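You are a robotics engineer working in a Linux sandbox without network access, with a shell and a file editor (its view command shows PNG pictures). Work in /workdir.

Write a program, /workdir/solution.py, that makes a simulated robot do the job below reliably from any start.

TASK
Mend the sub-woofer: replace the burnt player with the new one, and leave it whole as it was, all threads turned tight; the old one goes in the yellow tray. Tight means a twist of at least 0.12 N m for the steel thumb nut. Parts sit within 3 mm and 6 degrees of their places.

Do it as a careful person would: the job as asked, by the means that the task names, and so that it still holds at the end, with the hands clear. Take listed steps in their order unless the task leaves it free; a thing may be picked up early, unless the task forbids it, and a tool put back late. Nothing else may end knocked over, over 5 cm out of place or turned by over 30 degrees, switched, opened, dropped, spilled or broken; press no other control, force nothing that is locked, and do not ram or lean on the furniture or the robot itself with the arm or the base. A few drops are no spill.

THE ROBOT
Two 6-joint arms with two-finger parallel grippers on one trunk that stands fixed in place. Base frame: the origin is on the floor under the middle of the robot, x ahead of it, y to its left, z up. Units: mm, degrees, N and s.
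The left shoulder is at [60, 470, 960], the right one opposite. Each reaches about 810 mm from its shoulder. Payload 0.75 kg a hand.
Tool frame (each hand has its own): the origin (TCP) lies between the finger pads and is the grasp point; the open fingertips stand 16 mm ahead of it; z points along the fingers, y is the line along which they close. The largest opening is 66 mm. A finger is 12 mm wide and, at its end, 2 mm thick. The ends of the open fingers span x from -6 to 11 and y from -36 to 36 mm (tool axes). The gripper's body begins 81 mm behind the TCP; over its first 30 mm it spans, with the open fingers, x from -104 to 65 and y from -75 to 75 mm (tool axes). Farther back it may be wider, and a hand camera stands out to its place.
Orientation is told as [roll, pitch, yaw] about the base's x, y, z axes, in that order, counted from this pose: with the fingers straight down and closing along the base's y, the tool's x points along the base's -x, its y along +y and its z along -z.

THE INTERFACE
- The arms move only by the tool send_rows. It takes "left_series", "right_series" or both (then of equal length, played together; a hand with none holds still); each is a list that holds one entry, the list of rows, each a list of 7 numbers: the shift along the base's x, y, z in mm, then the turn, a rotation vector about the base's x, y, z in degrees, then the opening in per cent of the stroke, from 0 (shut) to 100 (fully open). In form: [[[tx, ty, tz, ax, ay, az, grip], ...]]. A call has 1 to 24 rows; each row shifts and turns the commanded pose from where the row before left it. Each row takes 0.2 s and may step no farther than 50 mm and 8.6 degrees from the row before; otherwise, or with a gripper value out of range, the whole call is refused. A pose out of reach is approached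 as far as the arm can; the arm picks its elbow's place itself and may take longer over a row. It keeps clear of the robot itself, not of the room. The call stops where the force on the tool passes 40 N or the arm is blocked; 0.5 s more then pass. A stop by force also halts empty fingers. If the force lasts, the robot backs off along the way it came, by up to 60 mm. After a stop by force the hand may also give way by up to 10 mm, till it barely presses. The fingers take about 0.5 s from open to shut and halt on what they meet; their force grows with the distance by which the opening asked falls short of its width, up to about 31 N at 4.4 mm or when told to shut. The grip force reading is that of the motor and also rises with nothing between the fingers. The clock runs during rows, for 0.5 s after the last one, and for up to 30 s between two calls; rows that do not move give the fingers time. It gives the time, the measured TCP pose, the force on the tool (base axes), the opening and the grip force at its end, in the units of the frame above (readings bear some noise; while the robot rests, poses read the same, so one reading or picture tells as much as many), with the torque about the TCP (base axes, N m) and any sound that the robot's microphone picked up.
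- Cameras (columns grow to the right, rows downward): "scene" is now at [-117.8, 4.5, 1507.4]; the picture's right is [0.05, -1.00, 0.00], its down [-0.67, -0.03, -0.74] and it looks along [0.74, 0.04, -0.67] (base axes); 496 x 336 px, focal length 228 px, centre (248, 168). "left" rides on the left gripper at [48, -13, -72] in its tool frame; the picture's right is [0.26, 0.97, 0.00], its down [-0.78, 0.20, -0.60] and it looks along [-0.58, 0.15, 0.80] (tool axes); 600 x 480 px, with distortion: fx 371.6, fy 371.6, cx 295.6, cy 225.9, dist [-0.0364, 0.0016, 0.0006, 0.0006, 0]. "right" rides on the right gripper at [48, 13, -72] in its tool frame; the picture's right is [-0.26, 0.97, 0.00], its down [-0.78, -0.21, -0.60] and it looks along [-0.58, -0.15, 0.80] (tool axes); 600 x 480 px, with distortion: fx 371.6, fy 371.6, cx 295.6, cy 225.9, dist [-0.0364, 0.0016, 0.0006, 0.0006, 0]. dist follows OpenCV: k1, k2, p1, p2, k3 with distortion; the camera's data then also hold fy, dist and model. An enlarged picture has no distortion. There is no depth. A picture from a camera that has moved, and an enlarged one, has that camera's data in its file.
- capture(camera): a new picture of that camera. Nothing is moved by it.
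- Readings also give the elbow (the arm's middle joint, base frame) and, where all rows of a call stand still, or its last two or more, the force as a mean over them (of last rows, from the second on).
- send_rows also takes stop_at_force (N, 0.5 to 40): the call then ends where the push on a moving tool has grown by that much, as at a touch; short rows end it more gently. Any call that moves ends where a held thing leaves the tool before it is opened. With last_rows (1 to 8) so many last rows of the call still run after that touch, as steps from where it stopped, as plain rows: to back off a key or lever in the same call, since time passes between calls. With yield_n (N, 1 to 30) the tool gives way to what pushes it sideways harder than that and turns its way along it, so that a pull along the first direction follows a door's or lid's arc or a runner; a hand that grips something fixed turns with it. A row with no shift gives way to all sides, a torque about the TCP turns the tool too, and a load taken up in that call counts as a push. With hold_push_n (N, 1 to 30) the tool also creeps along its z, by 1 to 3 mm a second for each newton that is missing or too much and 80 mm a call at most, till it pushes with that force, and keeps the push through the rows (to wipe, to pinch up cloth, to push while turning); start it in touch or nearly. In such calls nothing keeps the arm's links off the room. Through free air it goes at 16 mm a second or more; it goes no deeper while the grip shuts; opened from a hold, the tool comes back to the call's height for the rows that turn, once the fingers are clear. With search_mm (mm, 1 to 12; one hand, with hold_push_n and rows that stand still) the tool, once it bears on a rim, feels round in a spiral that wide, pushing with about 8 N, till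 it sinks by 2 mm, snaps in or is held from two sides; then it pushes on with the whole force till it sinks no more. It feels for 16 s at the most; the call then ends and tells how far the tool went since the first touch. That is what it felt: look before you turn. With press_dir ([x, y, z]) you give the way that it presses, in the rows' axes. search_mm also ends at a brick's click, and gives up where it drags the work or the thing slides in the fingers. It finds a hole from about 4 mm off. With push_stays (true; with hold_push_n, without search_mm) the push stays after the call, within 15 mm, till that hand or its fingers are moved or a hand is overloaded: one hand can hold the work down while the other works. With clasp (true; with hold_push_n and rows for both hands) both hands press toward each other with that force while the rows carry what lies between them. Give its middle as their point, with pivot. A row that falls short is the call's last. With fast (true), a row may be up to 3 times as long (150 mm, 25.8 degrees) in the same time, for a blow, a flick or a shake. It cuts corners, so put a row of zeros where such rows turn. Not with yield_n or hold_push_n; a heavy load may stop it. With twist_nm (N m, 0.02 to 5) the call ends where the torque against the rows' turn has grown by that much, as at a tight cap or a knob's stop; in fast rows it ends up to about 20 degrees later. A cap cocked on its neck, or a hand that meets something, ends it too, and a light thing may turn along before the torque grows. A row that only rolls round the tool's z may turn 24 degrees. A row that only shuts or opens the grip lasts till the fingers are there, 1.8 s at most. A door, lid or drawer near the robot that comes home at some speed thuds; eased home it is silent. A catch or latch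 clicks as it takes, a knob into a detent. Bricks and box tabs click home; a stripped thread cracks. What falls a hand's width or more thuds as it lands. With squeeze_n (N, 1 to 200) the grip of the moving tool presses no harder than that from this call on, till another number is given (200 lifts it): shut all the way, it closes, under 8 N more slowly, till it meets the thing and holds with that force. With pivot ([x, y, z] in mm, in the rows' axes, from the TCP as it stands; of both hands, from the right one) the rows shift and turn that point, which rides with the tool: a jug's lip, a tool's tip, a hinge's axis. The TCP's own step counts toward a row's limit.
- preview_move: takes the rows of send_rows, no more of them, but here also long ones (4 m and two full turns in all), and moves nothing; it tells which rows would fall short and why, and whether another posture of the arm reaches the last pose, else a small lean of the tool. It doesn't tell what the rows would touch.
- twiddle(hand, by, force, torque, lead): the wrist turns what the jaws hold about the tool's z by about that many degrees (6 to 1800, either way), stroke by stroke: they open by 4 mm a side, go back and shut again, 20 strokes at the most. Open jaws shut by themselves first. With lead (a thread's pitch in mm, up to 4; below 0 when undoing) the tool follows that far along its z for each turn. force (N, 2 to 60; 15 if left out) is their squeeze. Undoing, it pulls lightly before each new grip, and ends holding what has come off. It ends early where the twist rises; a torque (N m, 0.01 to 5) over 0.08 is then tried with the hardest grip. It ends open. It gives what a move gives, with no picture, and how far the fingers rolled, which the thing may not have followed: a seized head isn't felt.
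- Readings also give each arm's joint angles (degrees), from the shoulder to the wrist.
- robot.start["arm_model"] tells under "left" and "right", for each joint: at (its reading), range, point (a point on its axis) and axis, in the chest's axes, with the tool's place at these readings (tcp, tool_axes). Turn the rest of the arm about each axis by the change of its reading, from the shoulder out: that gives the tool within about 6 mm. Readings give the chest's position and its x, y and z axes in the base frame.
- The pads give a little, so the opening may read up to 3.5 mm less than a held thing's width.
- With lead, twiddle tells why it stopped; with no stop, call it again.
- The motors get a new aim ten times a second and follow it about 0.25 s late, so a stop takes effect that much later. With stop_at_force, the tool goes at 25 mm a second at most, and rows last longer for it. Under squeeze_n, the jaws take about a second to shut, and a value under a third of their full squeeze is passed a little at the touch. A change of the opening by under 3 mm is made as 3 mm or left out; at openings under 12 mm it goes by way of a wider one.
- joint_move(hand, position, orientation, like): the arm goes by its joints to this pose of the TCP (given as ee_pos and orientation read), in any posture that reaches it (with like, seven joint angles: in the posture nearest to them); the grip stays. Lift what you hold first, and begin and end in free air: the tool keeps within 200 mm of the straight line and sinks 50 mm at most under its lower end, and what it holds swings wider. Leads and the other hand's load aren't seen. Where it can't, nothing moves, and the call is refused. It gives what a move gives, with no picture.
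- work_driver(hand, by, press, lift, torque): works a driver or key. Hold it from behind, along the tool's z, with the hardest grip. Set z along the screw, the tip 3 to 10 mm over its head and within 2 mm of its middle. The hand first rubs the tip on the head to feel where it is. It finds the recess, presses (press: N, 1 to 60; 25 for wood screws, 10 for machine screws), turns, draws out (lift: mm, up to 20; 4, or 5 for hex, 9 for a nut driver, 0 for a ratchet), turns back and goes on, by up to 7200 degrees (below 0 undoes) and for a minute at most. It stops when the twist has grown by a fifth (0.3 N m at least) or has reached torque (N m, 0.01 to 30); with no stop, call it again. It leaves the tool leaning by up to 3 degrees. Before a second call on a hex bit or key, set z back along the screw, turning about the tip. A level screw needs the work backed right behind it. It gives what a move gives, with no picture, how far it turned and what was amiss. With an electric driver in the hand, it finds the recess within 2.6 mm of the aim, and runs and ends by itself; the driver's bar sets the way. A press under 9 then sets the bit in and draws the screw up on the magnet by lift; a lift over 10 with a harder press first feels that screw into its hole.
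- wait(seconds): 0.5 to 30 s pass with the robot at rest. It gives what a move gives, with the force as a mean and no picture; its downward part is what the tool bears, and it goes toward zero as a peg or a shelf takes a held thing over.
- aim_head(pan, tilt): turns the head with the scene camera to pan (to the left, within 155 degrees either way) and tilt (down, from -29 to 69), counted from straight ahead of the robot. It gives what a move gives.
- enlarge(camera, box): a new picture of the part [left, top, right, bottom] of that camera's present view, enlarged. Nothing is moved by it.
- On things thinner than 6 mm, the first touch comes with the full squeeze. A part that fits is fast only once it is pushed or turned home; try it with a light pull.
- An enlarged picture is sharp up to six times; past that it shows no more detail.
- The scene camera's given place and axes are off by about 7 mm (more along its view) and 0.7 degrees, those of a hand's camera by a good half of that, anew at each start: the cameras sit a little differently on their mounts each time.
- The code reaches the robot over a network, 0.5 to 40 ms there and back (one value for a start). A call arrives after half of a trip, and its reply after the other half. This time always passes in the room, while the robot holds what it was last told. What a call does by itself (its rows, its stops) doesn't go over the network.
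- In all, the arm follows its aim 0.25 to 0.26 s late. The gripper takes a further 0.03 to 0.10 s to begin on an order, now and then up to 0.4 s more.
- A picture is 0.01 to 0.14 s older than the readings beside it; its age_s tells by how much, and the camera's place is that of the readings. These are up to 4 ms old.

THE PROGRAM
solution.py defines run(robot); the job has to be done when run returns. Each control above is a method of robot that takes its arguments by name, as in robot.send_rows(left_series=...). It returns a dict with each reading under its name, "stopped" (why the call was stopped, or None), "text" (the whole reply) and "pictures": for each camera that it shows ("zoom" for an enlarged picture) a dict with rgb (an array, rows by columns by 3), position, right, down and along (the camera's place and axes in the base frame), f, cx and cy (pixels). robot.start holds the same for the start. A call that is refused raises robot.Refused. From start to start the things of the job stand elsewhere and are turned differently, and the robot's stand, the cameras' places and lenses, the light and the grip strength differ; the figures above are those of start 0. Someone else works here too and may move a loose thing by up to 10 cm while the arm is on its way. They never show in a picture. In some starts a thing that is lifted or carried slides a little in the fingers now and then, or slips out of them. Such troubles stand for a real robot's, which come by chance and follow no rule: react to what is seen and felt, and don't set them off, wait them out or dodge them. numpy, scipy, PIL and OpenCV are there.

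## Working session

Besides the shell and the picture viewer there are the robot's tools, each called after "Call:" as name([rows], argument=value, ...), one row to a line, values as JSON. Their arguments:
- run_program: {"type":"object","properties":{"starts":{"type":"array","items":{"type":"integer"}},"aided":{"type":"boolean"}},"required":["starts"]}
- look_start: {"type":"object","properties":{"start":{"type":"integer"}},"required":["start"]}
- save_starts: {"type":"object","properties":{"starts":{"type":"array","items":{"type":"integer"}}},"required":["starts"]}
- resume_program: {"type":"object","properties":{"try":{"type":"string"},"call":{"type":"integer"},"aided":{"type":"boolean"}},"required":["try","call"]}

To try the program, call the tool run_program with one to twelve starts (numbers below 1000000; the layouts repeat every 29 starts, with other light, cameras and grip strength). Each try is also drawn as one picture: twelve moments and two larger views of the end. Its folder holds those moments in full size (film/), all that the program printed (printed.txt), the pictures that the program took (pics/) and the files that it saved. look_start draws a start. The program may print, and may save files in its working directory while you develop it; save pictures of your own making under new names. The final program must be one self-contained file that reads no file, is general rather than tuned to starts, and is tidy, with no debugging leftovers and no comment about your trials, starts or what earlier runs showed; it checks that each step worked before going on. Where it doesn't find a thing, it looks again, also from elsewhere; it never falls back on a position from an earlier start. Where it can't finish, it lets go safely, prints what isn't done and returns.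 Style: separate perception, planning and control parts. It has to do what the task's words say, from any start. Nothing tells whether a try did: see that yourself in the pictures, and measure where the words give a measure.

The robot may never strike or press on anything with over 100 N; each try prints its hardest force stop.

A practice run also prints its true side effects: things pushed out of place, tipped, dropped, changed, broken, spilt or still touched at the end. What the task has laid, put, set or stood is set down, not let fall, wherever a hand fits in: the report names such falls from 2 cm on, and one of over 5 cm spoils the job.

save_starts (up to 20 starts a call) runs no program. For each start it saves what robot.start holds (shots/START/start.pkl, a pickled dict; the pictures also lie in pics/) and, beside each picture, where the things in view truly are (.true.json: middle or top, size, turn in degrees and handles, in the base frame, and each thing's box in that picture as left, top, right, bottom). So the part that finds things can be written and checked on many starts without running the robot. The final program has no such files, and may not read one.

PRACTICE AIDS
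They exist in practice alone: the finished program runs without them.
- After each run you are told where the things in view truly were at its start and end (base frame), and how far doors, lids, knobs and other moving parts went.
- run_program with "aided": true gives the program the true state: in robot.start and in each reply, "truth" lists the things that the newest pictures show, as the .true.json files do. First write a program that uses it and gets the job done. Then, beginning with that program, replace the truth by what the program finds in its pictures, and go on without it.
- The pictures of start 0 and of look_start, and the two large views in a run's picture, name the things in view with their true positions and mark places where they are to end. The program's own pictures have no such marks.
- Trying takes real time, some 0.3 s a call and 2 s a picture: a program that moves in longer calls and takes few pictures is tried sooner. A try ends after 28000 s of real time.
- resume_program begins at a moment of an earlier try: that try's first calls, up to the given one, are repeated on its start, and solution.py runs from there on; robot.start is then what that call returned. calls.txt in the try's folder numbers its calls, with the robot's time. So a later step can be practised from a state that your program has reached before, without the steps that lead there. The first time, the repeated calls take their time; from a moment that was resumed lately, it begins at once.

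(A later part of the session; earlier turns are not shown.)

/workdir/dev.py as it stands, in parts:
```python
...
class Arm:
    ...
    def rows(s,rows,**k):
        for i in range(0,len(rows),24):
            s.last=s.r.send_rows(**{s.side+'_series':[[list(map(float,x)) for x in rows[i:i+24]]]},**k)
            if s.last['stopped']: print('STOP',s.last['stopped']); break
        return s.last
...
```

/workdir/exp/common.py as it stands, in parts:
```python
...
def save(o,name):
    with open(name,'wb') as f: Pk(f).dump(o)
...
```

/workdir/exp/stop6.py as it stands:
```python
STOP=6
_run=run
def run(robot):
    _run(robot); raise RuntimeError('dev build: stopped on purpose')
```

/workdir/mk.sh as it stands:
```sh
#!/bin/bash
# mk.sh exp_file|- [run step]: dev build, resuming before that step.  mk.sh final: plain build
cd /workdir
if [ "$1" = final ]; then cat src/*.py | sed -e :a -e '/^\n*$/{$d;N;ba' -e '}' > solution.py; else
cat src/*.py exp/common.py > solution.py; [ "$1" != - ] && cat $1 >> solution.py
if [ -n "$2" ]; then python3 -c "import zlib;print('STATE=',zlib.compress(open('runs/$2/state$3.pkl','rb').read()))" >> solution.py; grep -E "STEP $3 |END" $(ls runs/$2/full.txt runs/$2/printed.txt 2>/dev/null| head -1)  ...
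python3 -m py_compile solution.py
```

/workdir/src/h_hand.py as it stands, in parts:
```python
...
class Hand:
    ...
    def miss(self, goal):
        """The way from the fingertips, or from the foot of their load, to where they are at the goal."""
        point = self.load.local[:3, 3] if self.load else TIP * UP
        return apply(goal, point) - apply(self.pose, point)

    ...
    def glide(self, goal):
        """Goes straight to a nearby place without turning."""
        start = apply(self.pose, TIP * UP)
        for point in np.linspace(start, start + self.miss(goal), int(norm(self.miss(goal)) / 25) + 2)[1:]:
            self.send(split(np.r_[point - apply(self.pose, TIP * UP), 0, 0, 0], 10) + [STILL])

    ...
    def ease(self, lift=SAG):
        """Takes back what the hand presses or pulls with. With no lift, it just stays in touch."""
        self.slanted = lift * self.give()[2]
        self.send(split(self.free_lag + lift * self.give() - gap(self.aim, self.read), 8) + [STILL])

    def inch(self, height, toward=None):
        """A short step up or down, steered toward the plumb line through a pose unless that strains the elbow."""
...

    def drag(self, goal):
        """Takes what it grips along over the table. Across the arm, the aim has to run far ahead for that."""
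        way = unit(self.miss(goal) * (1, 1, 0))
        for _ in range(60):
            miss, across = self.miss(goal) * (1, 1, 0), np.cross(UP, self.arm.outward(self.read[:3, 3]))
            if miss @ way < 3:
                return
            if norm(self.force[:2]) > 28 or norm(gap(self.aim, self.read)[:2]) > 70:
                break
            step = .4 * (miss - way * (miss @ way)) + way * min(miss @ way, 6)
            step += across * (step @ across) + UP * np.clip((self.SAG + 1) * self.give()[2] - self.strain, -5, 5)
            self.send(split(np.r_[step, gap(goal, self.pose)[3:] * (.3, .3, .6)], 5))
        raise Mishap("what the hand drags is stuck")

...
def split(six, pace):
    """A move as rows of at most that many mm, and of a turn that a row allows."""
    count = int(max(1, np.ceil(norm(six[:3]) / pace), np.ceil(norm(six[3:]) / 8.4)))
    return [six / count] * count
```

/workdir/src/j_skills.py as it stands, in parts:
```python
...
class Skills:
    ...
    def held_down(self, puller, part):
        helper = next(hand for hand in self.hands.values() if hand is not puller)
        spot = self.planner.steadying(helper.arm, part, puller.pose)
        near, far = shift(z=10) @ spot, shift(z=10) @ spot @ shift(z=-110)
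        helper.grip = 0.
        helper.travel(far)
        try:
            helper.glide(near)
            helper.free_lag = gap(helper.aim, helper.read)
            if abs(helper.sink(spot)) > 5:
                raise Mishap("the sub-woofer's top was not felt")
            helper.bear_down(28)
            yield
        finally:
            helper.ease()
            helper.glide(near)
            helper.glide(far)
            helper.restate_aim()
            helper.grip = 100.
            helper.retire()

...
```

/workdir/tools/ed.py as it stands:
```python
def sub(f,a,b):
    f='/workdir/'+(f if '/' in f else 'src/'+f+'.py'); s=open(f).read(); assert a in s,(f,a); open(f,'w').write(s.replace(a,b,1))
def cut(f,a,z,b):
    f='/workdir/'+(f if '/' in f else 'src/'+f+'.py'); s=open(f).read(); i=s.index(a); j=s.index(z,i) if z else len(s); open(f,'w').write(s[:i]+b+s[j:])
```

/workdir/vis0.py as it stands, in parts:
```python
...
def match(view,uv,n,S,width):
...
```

```bash
cd /workdir && ./mk.sh final; awk '$1>=226 && $1<=296' runs/057_start1000/rows.txt | cut -c1-215; sed -n '/STEP 5/,$p' runs/057_start1000/full.txt | cut -c1-130 | grep -v MISHAP
```

```text
226 315.0 r 2 [ 0.   0.  -2.5  0.   0.   0. ] tip [-12.8 -39.  143.8] F [-2.4 -3.5  4. ] Tz -0.09 w 0.0 lag [-2.1 -0.7 -5.3 -0.3  0.2  0.2]
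227 315.9 r 2 [-0.4 -1.6 -2.5 -0.6  0.4 -0.2] tip [-12.9 -39.4 143.4] F [-4.2 -9.9  4.7] Tz -0.01 w 0.0 lag [-2.3 -1.9 -7.5 -0.9  0.4  0.2]
228 316.8 r 2 [-0.1 -0.5 -2.5 -0.2  0.1 -0.1] tip [-12.9 -39.4 143.4] F [-2.4 -8.4  5.7] Tz -0.03 w 0.0 lag [ -2.5  -2.4 -10.   -0.8   0.6  -0.2]
229 318.3 r 5 [ -1.2  -5.3 -21.6  -1.9   1.3  -0.7] tip [-12.9 -39.7 143. ] F [ 0.2 -0.1 11.9] Tz -0.14 w 0.0 lag [ -3.7  -7.6 -31.1  -2.7   2.   -0.5]
230 319.9 r 5 [ -1.2  -5.3 -21.5  -1.9   1.3  -0.7] tip [-13.1 -39.8 142.2] F [ 1.8  3.3 17.6] Tz -0.14 w 0.0 lag [ -4.7 -12.7 -51.8  -4.4   3.4  -1.2]
231 321.4 r 5 [ -1.3  -5.3 -21.5  -1.9   1.3  -0.7] tip [-13.3 -39.8 142.1] F [-1.1 -5.3 25.9] Tz -0.10 w 0.0 lag [ -5.7 -18.1 -73.3  -5.7   4.6  -1.6]
232 322.5 r 3 [-0.4 -1.6 -6.5 -0.6  0.4 -0.2] tip [-13.5 -39.7 142. ] F [-3.2 -8.2 28. ] Tz 0.01 w 0.0 lag [ -5.9 -19.8 -79.7  -6.3   4.9  -1.8]
233 323.4 l 2 [ 1.1 -0.3 -1.1 -0.3 -0.3 -0. ] tip [ 66.3  -6.1 143.6] F [ 8.7 -4.4  5.7] Tz -0.11 w 57.5 lag [ 1.9 -1.1  8.2 -0.6 -1.  -0.1]
234 324.3 l 2 [ 0.3 -0.2  3.  -0.1 -0.2 -0. ] tip [ 66.3  -6.  143.6] F [-7.6  5.2 -4.1] Tz -0.04 w 57.5 lag [ 2.4 -1.4 11.2 -0.9 -1.2 -0. ]
235 325.3 l 2 [ 0.7 -0.5  3.  -0.2 -0.4 -0. ] tip [ 66.4  -6.  143.7] F [ 7.6 -3.7  1.3] Tz -0.07 w 57.5 lag [ 3.  -1.9 14.1 -1.  -1.5 -0. ]
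236 326.2 l 2 [ 0.6 -0.4  3.  -0.2 -0.3 -0. ] tip [ 66.1  -6.  143.8] F [-6.7  3.6 -7.8] Tz -0.03 w 57.5 lag [ 3.8 -2.4 17.  -1.2 -1.9 -0. ]
237 327.1 l 2 [ 0.8 -0.5  3.  -0.2 -0.3 -0. ] tip [ 66.1  -6.  143.8] F [-3.7  2.7 -9.7] Tz -0.05 w 57.5 lag [ 4.6 -2.8 20.  -1.4 -2.2 -0. ]
238 328.0 l 2 [ 0.8 -0.5  3.  -0.2 -0.4 -0. ] tip [ 66.1  -6.  143.9] F [ 4.  -1.5 -5.3] Tz -0.11 w 57.5 lag [ 5.4 -3.3 22.9 -1.6 -2.6 -0. ]
239 328.9 l 2 [ 0.8 -0.4  3.  -0.2 -0.3 -0. ] tip [ 66.   -5.9 143.9] F [-10.2   6.7 -14.5] Tz -0.03 w 57.5 lag [ 6.2 -3.8 25.9 -1.8 -2.9 -0. ]
240 329.9 l 2 [ 0.9 -0.5  3.  -0.2 -0.4 -0. ] tip [ 66.  -6. 144.] F [ -3.5   2.7 -13. ] Tz -0.07 w 57.5 lag [ 7.1 -4.3 28.8 -2.  -3.3 -0. ]
241 330.8 l 2 [ 0.8 -0.4  3.  -0.2 -0.3 -0. ] tip [ 66.  -6. 144.] F [ -7.8   3.9 -15.3] Tz -0.05 w 57.5 lag [ 7.9 -4.7 31.8 -2.2 -3.7 -0. ]
242 331.7 l 2 [ 0.8 -0.5  3.  -0.2 -0.4 -0. ] tip [ 67.4  -9.1 149.3] F [ 9.8 -4.7 -2.9] Tz -0.17 w 57.5 lag [ 7.3 -2.3 29.4 -2.1 -3.4  0.5] heard: pop
243 332.6 l 2 [-1.7  1.4  3.   0.2  0.3  0. ] tip [ 67.2  -9.  149.4] F [13.7 -8.6 -7.1] Tz -0.16 w 57.5 lag [ 5.8 -1.  32.3 -1.9 -3.2  0.5]
244 333.6 l 2 [ 1.4 -0.3  3.  -0.2 -0.4 -0. ] tip [ 66.5  -8.5 150.7] F [ -1.6  -0.1 -13.3] Tz -0.06 w 57.5 lag [ 7.8 -1.7 34.  -2.1 -3.8 -0.1]
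245 335.1 l 5 [ -5.6   0.4 -26.1   1.6   2.8   0.1] tip [ 66.8  -8.6 148.6] F [ 7.6 -4.5  1.7] Tz -0.18 w 57.5 lag [ 2.  -1.3 10.  -0.5 -0.8  0.1]
246 338.4 r 14 [ 6.8 23.6 95.1  7.6 -5.8  2.3] tip [-12.5 -38.9 143.4] F [-11.6 -22.4  -0.4] Tz -0.04 w 0.0 lag [ 0.   2.9 14.   1.4 -0.9  0.5]
247 339.5 r 3 [-1.4 -0.9 11.5  0.   0.   0. ] tip [-12.7 -38.9 143.5] F [ 1.6  2.4 -5.9] Tz 0.06 w 0.0 lag [-1.2  2.  25.4  1.7 -0.8  0.4]
248 341.1 r 4 [-16.5 -10.8  12.6   0.    0.    0. ] tip [-21.5 -52.6 143.5] F [ 3.1  3.1 -2.6] Tz -0.10 w 0.0 lag [0. 0. 0. 0. 0. 0.] stopped in row 4 (right hand): the force on the tool passed its limit at 40 N (th
249 342.0 l 2 [ 0.3 -0.  -2.1 -0.1 -0.1 -0.1] tip [ 59.2 -19.7 148.2] F [ 2.3 -1.4 -0.4] Tz -0.05 w 57.2 lag [ 8.9 10.6  8.3 -0.1 -1.1  0.2]
250 342.9 l 1 [0. 0. 0. 0. 0. 0.] tip [ 60.7 -19.7 147.8] F [ 4.9 -3.1  1.7] Tz -0.08 w 66.0 lag [ 7.5 10.4  8.7 -0.2 -0.7  0.3]
251 344.9 l 7 [ 3.3 -2.  42.6 -0.8 -1.3 -0. ] tip [ 61.4 -20.5 174.3] F [-0.7 -0.2 -4.8] Tz -0.06 w 66.0 lag [10.   9.2 24.8 -1.  -2.3  0.3]
253 346.7 r 3 [ 1.   3.6 14.6  1.3 -0.9  0.4] tip [-21.7 -52.3 143.5] F [-1.7 -5.2 -5.1] Tz 0.05 w 0.0 lag [ 1.2  3.3 14.6  1.5 -0.7  0.2]
254 347.7 r 1 [0. 0. 0. 0. 0. 0.] tip [-20.  -51.1 148.4] F [ 0.9 -0.  -4.3] Tz 0.03 w 10.1 lag [-0.4  2.1  9.8  1.  -0.3  0.1]
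255 349.6 r 7 [ 1.4  5.  65.2  1.8 -1.2  0.6] tip [-24.4 -48.6 160.6] F [ -3.9 -10.3 -21.5] Tz 0.10 w 12.5 lag [ 5.7  4.4 62.   5.1 -3.4  0.2]
257 351.8 r 36 [-196.5 -575.   121.5   17.5   76.6 -111.2] tip [-26.1 -60.8 148.1] F [ -9.6 -20.1   2.2] Tz 0.01 w 10.7 lag [0. 0. 0. 0. 0. 0.] stopped in row 3 (right hand): the force on the tool passed its limit a
258 352.9 l 3 [ 0.  -0.   2.3 -0.  -0.  -0. ] tip [ 69.  -11.3 180.3] F [-6.6  3.8 -3.7] Tz -0.06 w 66.0 lag [ 3.3 -0.8 21.  -1.  -2.  -0.4]
260 355.6 r 7 [ 2.7  9.1 73.7  3.2 -2.1  1.1] tip [-26.7 -54.2 167.3] F [ -7.9 -19.2 -20.8] Tz 0.20 w 12.5 lag [ 4.   2.3 54.1  4.2 -3.1  0.1]
262 357.9 r 36 [-193.1 -567.6  122.1   18.6   72.9 -113.5] tip [-29.9 -69.4 147.7] F [ -9.5 -19.7   1.6] Tz 0.03 w 10.7 lag [0. 0. 0. 0. 0. 0.] stopped in row 3 (right hand): the force on the tool passed its limit a
264 360.5 r 7 [ 3.   9.4 72.9  3.3 -2.2  1.1] tip [-30.2 -61.2 170.7] F [ -9.7 -22.  -19.9] Tz 0.17 w 12.5 lag [ 4.1  1.1 49.6  3.8 -3.1  0.1]
266 362.8 r 36 [-190.5 -559.7  122.6   19.    69.  -114.9] tip [-34.5 -77.8 147.5] F [-10.  -20.    1.7] Tz -0.04 w 10.7 lag [0. 0. 0. 0. 0. 0.] stopped in row 3 (right hand): the force on the tool passed its limit 
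268 365.4 r 7 [ 3.5  9.6 71.7  3.4 -2.2  1.1] tip [-35.3 -69.7 171.9] F [ -9.8 -23.2 -21.8] Tz 0.19 w 12.2 lag [ 5.1  1.4 47.   3.8 -3.1  0. ]
270 367.7 r 35 [-187.4 -551.8  123.3   19.3   64.7 -115.7] tip [-36.3 -87.9 151.2] F [ -5.3 -13.2  -0.5] Tz -0.07 w 9.9 lag [0. 0. 0. 0. 0. 0.] stopped in row 3 (right hand): the force on the tool passed its limit a
272 370.3 r 7 [ 3.9  9.5 66.7  3.4 -2.3  1. ] tip [-30.1 -76.1 198.8] F [ 2.5  6.3 -3. ] Tz 0.01 w 9.9 lag [-0.7 -2.5 19.6  1.5 -0.5  0.1]
275 379.6 r 35 [-187.1 -542.2  123.9   19.3   60.9 -115.5] tip [-279.6 -608.2  332.4] F [4.3 1.5 4.1] Tz -0.05 w 9.9 lag [-1.2 -0.1  2.2  0.2 -0.7  0.1]
276 381.9 l 9 [-10.1  11.1 -35.8   2.6   4.    0.7] tip [ 61.   -0.  162.7] F [ 3.5 -1.8  2.6] Tz -0.06 w 66.0 lag [ 1.5  0.2  3.3 -0.1 -0.3 -0.2]
278 386.5 l 8 [-14.8 -59.5  -8.2  -0.5  -0.6  -4.4] tip [ 62.6  -1.6 153.9] F [ 1.9 -1.6  2.9] Tz -0.05 w 66.0 lag [-0.6  0.   0.4 -0.   0.2  0.1]
279 388.6 l 8 [ -0.6   0.  -11.6   0.    0.    0. ] tip [ 61.9  -1.3 142.9] F [ 3.  -1.3  4.3] Tz -0.06 w 66.0 lag [ 0.1 -0.3 -0.6  0.   0.   0. ]
280 390.1 l 1 [0. 0. 0. 0. 0. 0.] tip [ 61.8  -1.2 142.9] F [-2.5  2.   3.3] Tz -0.04 w 57.2 lag [ 0.1 -0.1  0.   0.  -0.1 -0.1]
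282 391.3 l 3 [ 1.9 -1.3  8.1 -0.6 -0.8  0.1] tip [ 62.3  -1.4 144.1] F [-1.9  3.8 -2.2] Tz -0.01 w 57.2 lag [ 1.5 -1.2  6.9 -0.6 -0.9 -0. ]
283 392.2 l 2 [-0.2  0.1  3.  -0.  -0.  -0. ] tip [ 62.5  -1.6 144.2] F [-2.7  2.2 -2.3] Tz -0.04 w 57.2 lag [ 1.1 -1.   9.8 -0.6 -0.8 -0. ]
284 393.1 l 2 [ 0.3 -0.3  3.  -0.2 -0.3 -0. ] tip [ 62.2  -1.6 144.3] F [ 4.9 -1.8 -1.1] Tz -0.05 w 57.2 lag [ 1.7 -1.2 12.7 -0.9 -1.2 -0. ]
285 394.1 l 2 [ 0.5 -0.3  3.  -0.2 -0.3 -0. ] tip [ 62.5  -1.7 144.5] F [ 8.8 -5.  -1.5] Tz -0.07 w 57.2 lag [ 1.9 -1.4 15.5 -1.  -1.4  0.1]
286 395.0 l 2 [ 0.3 -0.2  3.  -0.2 -0.3 -0. ] tip [ 62.1  -1.4 144.7] F [ 2.1 -1.3 -3.7] Tz -0.05 w 57.2 lag [ 2.6 -1.9 18.3 -1.2 -1.7  0.1]
287 395.9 l 2 [ 0.5 -0.4  3.  -0.2 -0.3 -0. ] tip [ 62.8  -1.8 145.6] F [ 12.8 -10.7  -0.4] Tz -0.06 w 57.5 lag [ 2.5 -1.9 20.4 -1.4 -1.9  0.1]
288 396.8 l 2 [ 0.8 -0.6  3.  -0.2 -0.2 -0. ] tip [ 62.5  -1.8 147. ] F [ 0.1  0.3 -6.2] Tz -0.09 w 57.2 lag [ 3.5 -2.5 22.  -1.6 -2.2  0.1]
289 397.7 l 2 [-0.1  0.1  3.  -0.1 -0.2 -0. ] tip [ 63.   -2.1 149. ] F [ 0.5  0.1 -6.2] Tz -0.03 w 57.5 lag [ 3.  -2.1 22.9 -1.6 -2.2  0.1]
290 398.9 l 3 [ -1.    0.7 -14.7   1.    1.4  -0.1] tip [ 63.   -2.1 149.1] F [-4.5  4.7 -2.1] Tz -0.03 w 57.5 lag [ 2.  -1.4  8.  -0.6 -0.9 -0. ]
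291 399.8 l 2 [ 0.3 -0.2  3.  -0.1 -0.2 -0. ] tip [ 63.   -1.8 150.7] F [-10.3   7.   -2.8] Tz -0.04 w 57.5 lag [ 2.3 -1.9  9.5 -0.7 -1.  -0. ]
292 400.7 l 2 [ 0.4 -0.4  3.  -0.1 -0.2 -0. ] tip [ 63.6  -2.6 154.7] F [-7.6  5.9 -4. ] Tz -0.04 w 57.5 lag [ 2.1 -1.7  8.4 -0.8 -1.1 -0. ]
293 401.6 l 2 [-0.7  0.4  3.   0.1  0.1  0. ] tip [ 63.3  -2.2 157.2] F [-9.5  6.8 -4.4] Tz -0.02 w 57.5 lag [ 1.7 -1.5  9.  -0.8 -1.1 -0. ]
294 402.5 l 2 [-0.1 -0.   3.  -0.  -0.1 -0. ] tip [ 63.   -2.  158.5] F [-8.4  6.3 -4.1] Tz -0.00 w 57.5 lag [ 2.  -1.8 10.7 -0.9 -1.3 -0. ]
295 403.5 l 2 [ 0.4 -0.3  3.  -0.1 -0.2 -0. ] tip [ 64.6  -3.4 160.3] F [ 8.9 -6.4  0.8] Tz -0.03 w 57.5 lag [ 0.8 -0.8 11.8 -0.7 -0.9 -0. ]
296 404.8 l 4 [ 1.7 -1.2 22.8 -0.6 -0.8 -0. ] tip [ 66.2  -4.5 182. ] F [-5.7  3.9 -4.8] Tz -0.04 w 57.5 lag [ 1.  -1.  12.8 -0.9 -1.2 -0.1]
 183  258 STEP 5 lift off the face panel
 190  272   load m0.70 n289 [ 0.1 -0.3  0.2 -0.2 -0.2  0.3] w 57.5
 213  295   pull (6, 34) False Fmin -25.8 w 57.5
 228  317   sink left -1.5 xy [-1.  -0.4] F [-2.4 -8.4  5.7]
 242  332   ! None heard: pop
 244  334   pull (6, 36, 6) True Fmin -15.3 w 57.5
 248  341   ! stopped in row 4 (right hand): the force on the tool passed its limit at 40 N (the readings are from after the stop)
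 257  352   ! stopped in row 3 (right hand): the force on the tool passed its limit at 40 N (the readings are from after the stop)
 262  358   ! stopped in row 3 (right hand): the force on the tool passed its limit at 40 N (the readings are from after the stop)
 266  363   ! stopped in row 3 (right hand): the force on the tool passed its limit at 40 N (the readings are from after the stop)
 270  368   ! stopped in row 3 (right hand): the force on the tool passed its limit at 40 N (the readings are from after the stop)
 277  382   sight m0.75 n296 [-14.6 -52.8  -0.3  -4.5]
 281  390   load m0.63 n287 [ 0.3 -0.2 -0.4  0.2  0.  -0.2] w 57.2
 289  398   pull (6, 34) True Fmin -6.2 w 57.5
 295  404   pull (np.float64(9.863323393900828), 16, np.float64(12.863323393900828)) True Fmin -4.4 w 57.5
 299  411   load m0.71 n290 [ 0.1 -0.  -0.1  0.   0.1  0. ] w 57.5
 303  420   settle 4 [-1.7 -0.  -0.6] [-0.1  0.5 -0.1] slack 166
 306  423   sink left -0.4 xy [-1.1  0.6] F [ 5.6 -1.1  6.4]
 310  426   see face panel 0.67 [-0.6  0.2 -0.2 -0. ]
 310  426 END
```

```bash
cd /workdir && sed -n 1,75p src/e_model.py
```

```text
# ======================================================================================
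# Estimation: where the hands truly are
# ======================================================================================

class Kinematics:
    """One arm as its motors read it. Joint vectors leave out the seventh, fixed joint."""
    MOVING = [0, 1, 3, 4, 5, 6]

    def __init__(self, start, side):
        model = start["arm_model"][side]
        chest = pose(np.array(start["chest axes"], float).T, start["chest position"])
        self.home = np.array(model["at"])[self.MOVING]
        self.limits = np.array(model["range"])[self.MOVING]
        self.axes = unit(np.array(model["axis"])[self.MOVING] @ chest[:3, :3].T)
        self.points = apply(chest, np.array(model["point"])[self.MOVING])
        self.tool = chest @ pose(Rotation.from_matrix(np.array(model["tool_axes"]).T).as_matrix(), model["tcp"])
        self.shoulder, elbow, wrist = self.points[[1, 2, 4]]
        self.hand_length = norm(self.tool[:3, 3] - wrist)
        self.full_reach = norm(elbow - self.shoulder) + norm(wrist - elbow)

    def chain(self, joints):
        """The tool's pose, and each joint's axis and a point on it."""
        T, axes, points = np.eye(4), [], []
        for axis, point, angle in zip(self.axes, self.points, joints - self.home):
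            axes.append(T[:3, :3] @ axis)
            points.append(apply(T, point))
            R = turn(axis * angle)
            T = T @ pose(R, point - R @ point)
        return T @ self.tool, np.array(axes), np.array(points)

    def jacobian(self, joints):
        tool, axes, points = self.chain(joints)
        return np.r_[np.radians(np.cross(axes, tool[:3, 3] - points)).T, axes.T]

    def solve(self, goal, joints):
        for _ in range(40):
            error = gap(goal, self.chain(joints)[0])
            if norm(error) < .01:
                break
            J = self.jacobian(joints)
            step = np.linalg.solve(J.T @ J + 1e-3 * np.eye(6), J.T @ error)
            joints = joints + step / max(1, np.abs(step).max() / 12)
        return joints

    def wrist(self, tool):
        return tool[..., :3, 3] - self.hand_length * tool[..., :3, 2]

    def slack(self, tool):
        """How much farther from the shoulder the wrist could still go."""
        return self.full_reach - np.linalg.norm(self.wrist(tool) - self.shoulder, axis=-1)

    def bend(self, tool):
        """The angle between forearm and hand. Near zero, the hand can only lean in the arm's own plane."""
        way = self.wrist(tool) - self.shoulder
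        reach = np.linalg.norm(way, axis=-1, keepdims=True)
        pitch = np.arcsin(way[..., 2:] / reach) - np.arccos(np.minimum(reach / self.full_reach, 1))
        forearm = np.cos(pitch) * self.outward(self.wrist(tool)) + np.sin(pitch) * UP
        return np.degrees(np.arccos(np.clip((forearm * tool[..., :3, 2]).sum(-1), -1, 1)))

    def outward(self, place):
        return unit((place - self.shoulder) * (1, 1, 0))

    def bearing(self, place):
        away = place - self.shoulder
        return np.degrees(np.arctan2(away[..., 1], away[..., 0]))

    def roll(self, tool):
        """How far the hand is turned about its fingers from facing straight outward."""
        R = tool[..., :3, :3] @ FINGERS_DOWN
        yaw = np.degrees(np.arctan2(R[..., 1, 0] - R[..., 0, 1], R[..., 0, 0] + R[..., 1, 1]))
        return wrap(yaw - self.bearing(tool[..., :3, 3]))


class Calibration:
    """A Kalman filter over both arms' errors and the sub-woofer's place, fed by the hand cameras.
```

```bash
cd /workdir && ls runs/057_start1000/film runs/057_start1000/pics | tr '\n' ' ' | cut -c1-900; echo; awk '$1>=216 && $1<=226' runs/057_start1000/rows.txt | cut -c1-170; python3 - <<'E'
import glob,re,numpy as np
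# the helper's retreat after each hold-down: tip height after the ease and after the next two moves
for f in sorted(glob.glob('/workdir/runs/05[1-5]_*/rows.txt')):
    R=[]
    for l in open(f):
        m=re.match(r'(\d+) \S+ (\w) (\d+) \[(.*?)\] tip \[(.*?)\] F \[(.*?)\].* w (\S+)',l)
        if m: R.append((int(m[1]),m[2],np.array(m[4].split(),float),np.array(m[5].split(),float),np.array(m[6].split(),float),float(m[7])))
    H=[r for r in R if r[1]=='r' and r[5]<1 and r[0]<450]; out=[]
    for a,b,c,d in zip(H,H[1:],H[2:],H[3:]):
        if a[4][2]>18 and b[2][2]>15: out.append('%s(%.0f|%.0f %.0f %.0f)'%('P' if abs(a[3][1]+38)<8 else 'k',b[2][2],b[3][2]-a[3][2],c[3][2]-a[3][2],d[3][2]-a[3][2]))
    if out: print(f.split('/')[-2][9:],*out,end='; ')
E
```

```text
runs/057_start1000/film: 00_0s.png 01_16s.png 02_46s.png 03_76s.png 04_89s.png 05_106s.png 06_145s.png 07_184s.png 08_230s.png 09_285s.png 10_352s.png 11_426s.png  runs/057_start1000/pics: 000_left.json 000_left.png 000_right.json 000_right.png 000_scene.json 000_scene.png 007_scene.json 007_scene.png 008_zoom.json 008_zoom.png 009_scene.json 009_scene.png 010_zoom.json 010_zoom.png 012_left.json 012_left.png 015_left.json 015_left.png 017_left.json 017_left.png 019_left.json 019_left.png 022_left.json 022_left.png 025_left.json 025_left.png 028_left.json 028_left.png 030_left.json 030_left.png 035_right.json 035_right.png 037_right.json 037_right.png 039_right.json 039_right.png 041_right.json 041_right.png 044_right.json 044_right.png 047_right.json 047_right.png 049_right.json 049_right.png 052_right.json 052_right.png 056_scene.json 056_scene.png 057_zoom.json 057_zoom.png 058_scene.

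216 304.2 r 4 [16.5 10.9 -9.4  0.   0.   0. ] tip [-85.3 -79.5 186.2] F [-5.1 -8.7  1. ] Tz -0.01 w 0.0 lag [ 0.6  3.7  6.1  0.8 -0.2  0.2]
217 305.5 r 4 [17.2 14.5 -3.1  0.   0.   0. ] tip [-67.4 -65.5 182.3] F [ -4.5 -11.4   1. ] Tz 0.04 w 0.0 lag [ 1.3  2.5  6.8  0.6 -0.4 -0. ]
218 306.8 r 4 [17.4  9.5 -8.5  0.   0.   0. ] tip [-49.1 -59.1 172.7] F [ -4.9 -10.1   1.5] Tz -0.00 w 0.0 lag [ 1.2  3.8  7.7  0.9 -0.4  0.2]
219 308.1 r 4 [16.4 12.1 -8.4  0.   0.   0. ] tip [-32.1 -46.7 163.7] F [ -5.5 -13.    0.5] Tz -0.04 w 0.0 lag [ 1.8  2.   8.3  0.6 -0.4 -0.2]
220 309.4 r 4 [17.3  8.9 -8.8  0.   0.   0. ] tip [-13.9 -39.7 154.9] F [ -5.3 -14.4   2. ] Tz -0.02 w 0.0 lag [ 1.8  2.1  8.2  0.6 -0.5 -0.1]
221 310.4 r 2 [-0.2 -0.3 -4.   0.   0.   0. ] tip [-13.6 -39.9 150.6] F [ -4.6 -11.5   2.6] Tz -0.10 w 0.0 lag [-0.5 -0.1  0.2  0.2 -0.1  0. ]
222 311.3 r 2 [-0.2  0.1 -2.5  0.   0.   0. ] tip [-13.1 -40.1 150.5] F [-2.7 -6.2  3.8] Tz -0.06 w 0.0 lag [-1.2  0.1 -2.1  0.1  0.1  0.2]
223 312.2 r 2 [-0.5  0.2 -2.5  0.   0.   0. ] tip [-12.9 -39.6 150.3] F [-0.3 -1.6  3.1] Tz -0.07 w 0.0 lag [-2.  -0.1 -4.3 -0.2  0.2  0.2]
224 313.1 r 2 [-0.3 -1.3 -2.5 -0.5  0.3 -0.2] tip [-14.4 -40.  144.7] F [-4.1 -9.6  1.7] Tz -0.03 w 0.0 lag [-0.9 -1.  -1.4 -0.2 -0.1 -0.1]
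225 314.1 r 2 [ 0.3  1.4 -2.5  0.5 -0.3  0.2] tip [-13.  -39.3 143.9] F [-1.8 -3.6  3.5] Tz -0.08 w 0.0 lag [-1.9 -0.4 -3.  -0.1  0.1  0.2]
226 315.0 r 2 [ 0.   0.  -2.5  0.   0.   0. ] tip [-12.8 -39.  143.8] F [-2.4 -3.5  4. ] Tz -0.09 w 0.0 lag [-2.1 -0.7 -5.3 -0.3  0.2  0.2]
58 k(74|7 1 11); 59 k(50|4 12 21) k(55|5 6 21); 61 P(73|7 1 17); 63 P(63|2 5 22); 64 P(69|4 3 18); 67 k(73|4 3 17) P(84|3 2 16); 69 P(90|5 5 16); 70 P(58|4 5 20); 71 k(59|5 9 20) k(59|4 6 18) k(60|3 6 20); 72 k(88|9 1 10) k(94|5 5 14) P(88|7 7 12); 75 k(76|5 1 13) P(72|4 2 19); 82 k(71|3 5 18) P(64|3 4 20); 60 k(72|5 3 16) k(75|4 1 15) P(75|8 1 16); 65 k(79|4 0 12) k(75|4 0 12); 66 k(76|6 1 14) P(76|8 1 14); 73 k(79|7 2 12) P(86|8 2 14); 74 P(66|4 5 19); 76 P(61|2 7 25); 77 k(80|7 1 14) P(84|4 4 18); 78 k(75|6 3 16) k(87|2 6 18) P(85|3 3 23); 79 k(61|4 8 19); 80 P(58|5 2 19); 101 k(93|6 5 14) P(87|10 3 9); 111 k(66|8 1 14) P(64|2 5 22); 81 P(75|3 3 17); 84 P(85|6 2 18); 85 P(72|3 4 17); 88 P(54|4 7 22); 90 k(73|3 3 18) P(72|4 3 19); 98 k(76|7 1 14) P(93|10 1 13); 99 P(59|2 7 22); 103 k(64|6 3 16); 104 k(77|2 2 15) P(72|2 5 20); 105 P(62|4 4 17); 108 k(60|5 4 16); 112 k(74|2 6 21) P(88|7 1 17); 117 k(51|5 8 19) k(55|7 4 16) P(51|5 6 20); 87 P(74|8 1 14); 89 P(76|4 3 18); 92 k(64|3 5 16) P(65|8 1 18); 93 k(72|5 2 15) P(75|6 1 12); 94 k(75|1 2 18) k(72|3 3 16); 97 k(70|4 4 17) P(66|4 5 20); 121 k(64|3 7 20) k(66|2 3 16); 126 P(68|5 3 18); 129 k(60|5 5 18) P(58|3 6 22); 132 P(66|5 5 20); 134 P(60|3 7 22); 136 k(83|7 2 14) P(78|7 1 18); 137 k(53|4 6 19); 138 k(50|6 6 18) P(62|5 3 17); 140 P(64|4 5 19); 142 k(81|4 1 16); 146 k(48|6 6 18) k(52|4 7 19) k(54|4 6 21); 
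```

```bash
cd /workdir && python3 -c "
from PIL import Image
im=Image.open('runs/057_start1000/film/10_352s.png').convert('RGB'); print(im.size); w,h=im.size
im.crop((int(w*.28),int(h*.2),int(w*.68),int(h*.65))).resize((1000,750),Image.BICUBIC).save('view/a.jpg')"
```

```text
(640, 400)
```

View /workdir/view/a.jpg

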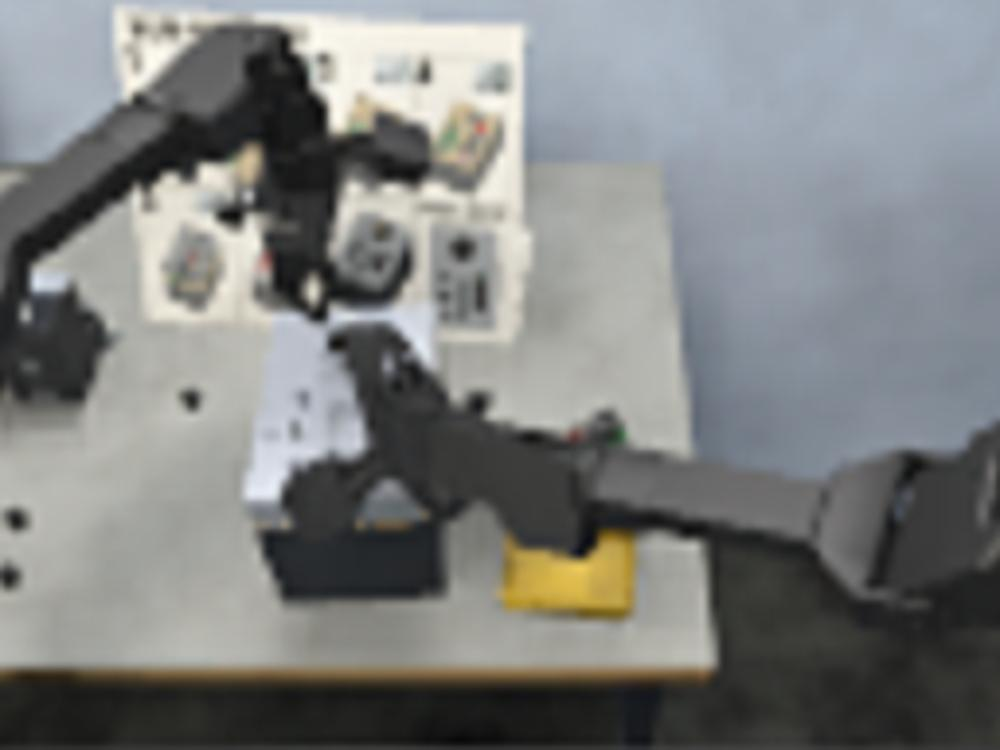

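```bash
cd /workdir && python3 - <<'E'
exec(open('tools/ed.py').read())
sub('h_hand','''    def drag(self, goal):''','''    def lift_off(self, goal):
        """Leaves what it bears on till it is as high as the goal; a stretched arm trails far behind its aim."""
        self.ease()
        for _ in range(12):
            if self.miss(goal)[2] > 0:
                self.inch(5, goal)

    def drag(self, goal):''')
sub('j_skills','''            helper.ease()
            helper.glide(near)
            helper.glide(far)
''','''            helper.lift_off(near)
            helper.glide(far)
''')
E
./mk.sh exp/stop6.py 057_start1000 5
```

```text
 183  258 STEP 5 lift off the face panel
```

Call:
resume_program(try="057_start1000", call=183, aided=true)

```text
start 1000: the program crashed; ended at 421 s after 127 calls; force stops 5, the hardest at 40 N; side effects: sub cabinet was pushed out of place; picture: runs/058_start1000/film.png
truly, at the start (base frame, mm): new player middle [524.0, -43.0, 756.0], turned -144.0 degrees; sub-woofer face panel middle [545.0, 150.0, 870.0], turned -90.0 degrees; black control knob middle [469.0, 188.0, 890.0], turned -90.0 degrees; black control knob middle [505.0, 188.0, 890.0], turned -90.0 degrees; black control knob middle [541.0, 188.0, 890.0], turned -90.0 degrees; burnt player middle [515.0, 112.0, 866.0], turned -90.0 degrees; yellow tray top [382.0, -22.0, 744.0], turned 85.0 degrees; yellow tray middle [382.0, -22.0, 751.0], turned 85.0 degrees; small sub-woofer middle [545.0, 150.0, 817.0], turned -90.0 degrees
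truly, at the end (base frame, mm): new player middle [524.0, -43.0, 756.0], turned -144.0 degrees; clamp frame middle [423.0, 98.0, 861.0], turned -93.0 degrees; sub-woofer face panel middle [438.0, 377.0, 760.0], turned -85.0 degrees; black control knob middle [588.0, 375.0, 747.0], turned -55.0 degrees; burnt player middle [424.0, 98.0, 866.0], turned -93.0 degrees; yellow tray top [382.0, -22.0, 744.0], turned 85.0 degrees; rear right speaker middle [625.0, 525.0, 792.0], turned -90.0 degrees; small sub-woofer middle [457.0, 134.0, 817.0], turned -93.0 degrees; front right speaker middle [625.0, 620.0, 792.0], turned -90.0 degrees; sub-woofer leaflet middle [783.0, 235.0, 873.0], turned -95.0 degrees; yellow audio lead middle [433.0, 702.0, 742.0]; red audio lead middle [505.0, 715.0, 743.0]; test player middle [625.0, 733.0, 777.0], turned -90.0 degrees; yellow tray middle [382.0, -22.0, 751.0], turned 85.0 degrees
254 s5   ** MISHAP stopped in row 2 (right hand): the force on the tool passed its limit at 40 N (the readings are from after the stop); the commanded pose is now the measured one ['held_down', 'glide', 'send']
263 s5   ** MISHAP stopped in row 2 (right hand): the force on the tool passed its limit at 40 N (the readings are from after the stop); the commanded pose is now the measured one ['come_down', 'follow', 'send']
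268 s5   ** MISHAP stopped in row 2 (right hand): the force on the tool passed its limit at 40 N (the readings are from after the stop); the commanded pose is now the measured one ['come_down', 'follow', 'send']
272 s5   ** MISHAP stopped in row 2 (right hand): the force on the tool passed its limit at 40 N (the readings are from after the stop); the commanded pose is now the measured one ['come_down', 'follow', 'send']
310 sx END
Traceback (most recent call last):
  File "solution.py", line 2474, in run
    _run(robot); raise RuntimeError('dev build: stopped on purpose')
                 ^^^^^^^^^^^^^^^^^^^^^^^^^^^^^^^^^^^^^^^^^^^^^^^^^^^
RuntimeError: dev build: stopped on purpose
```

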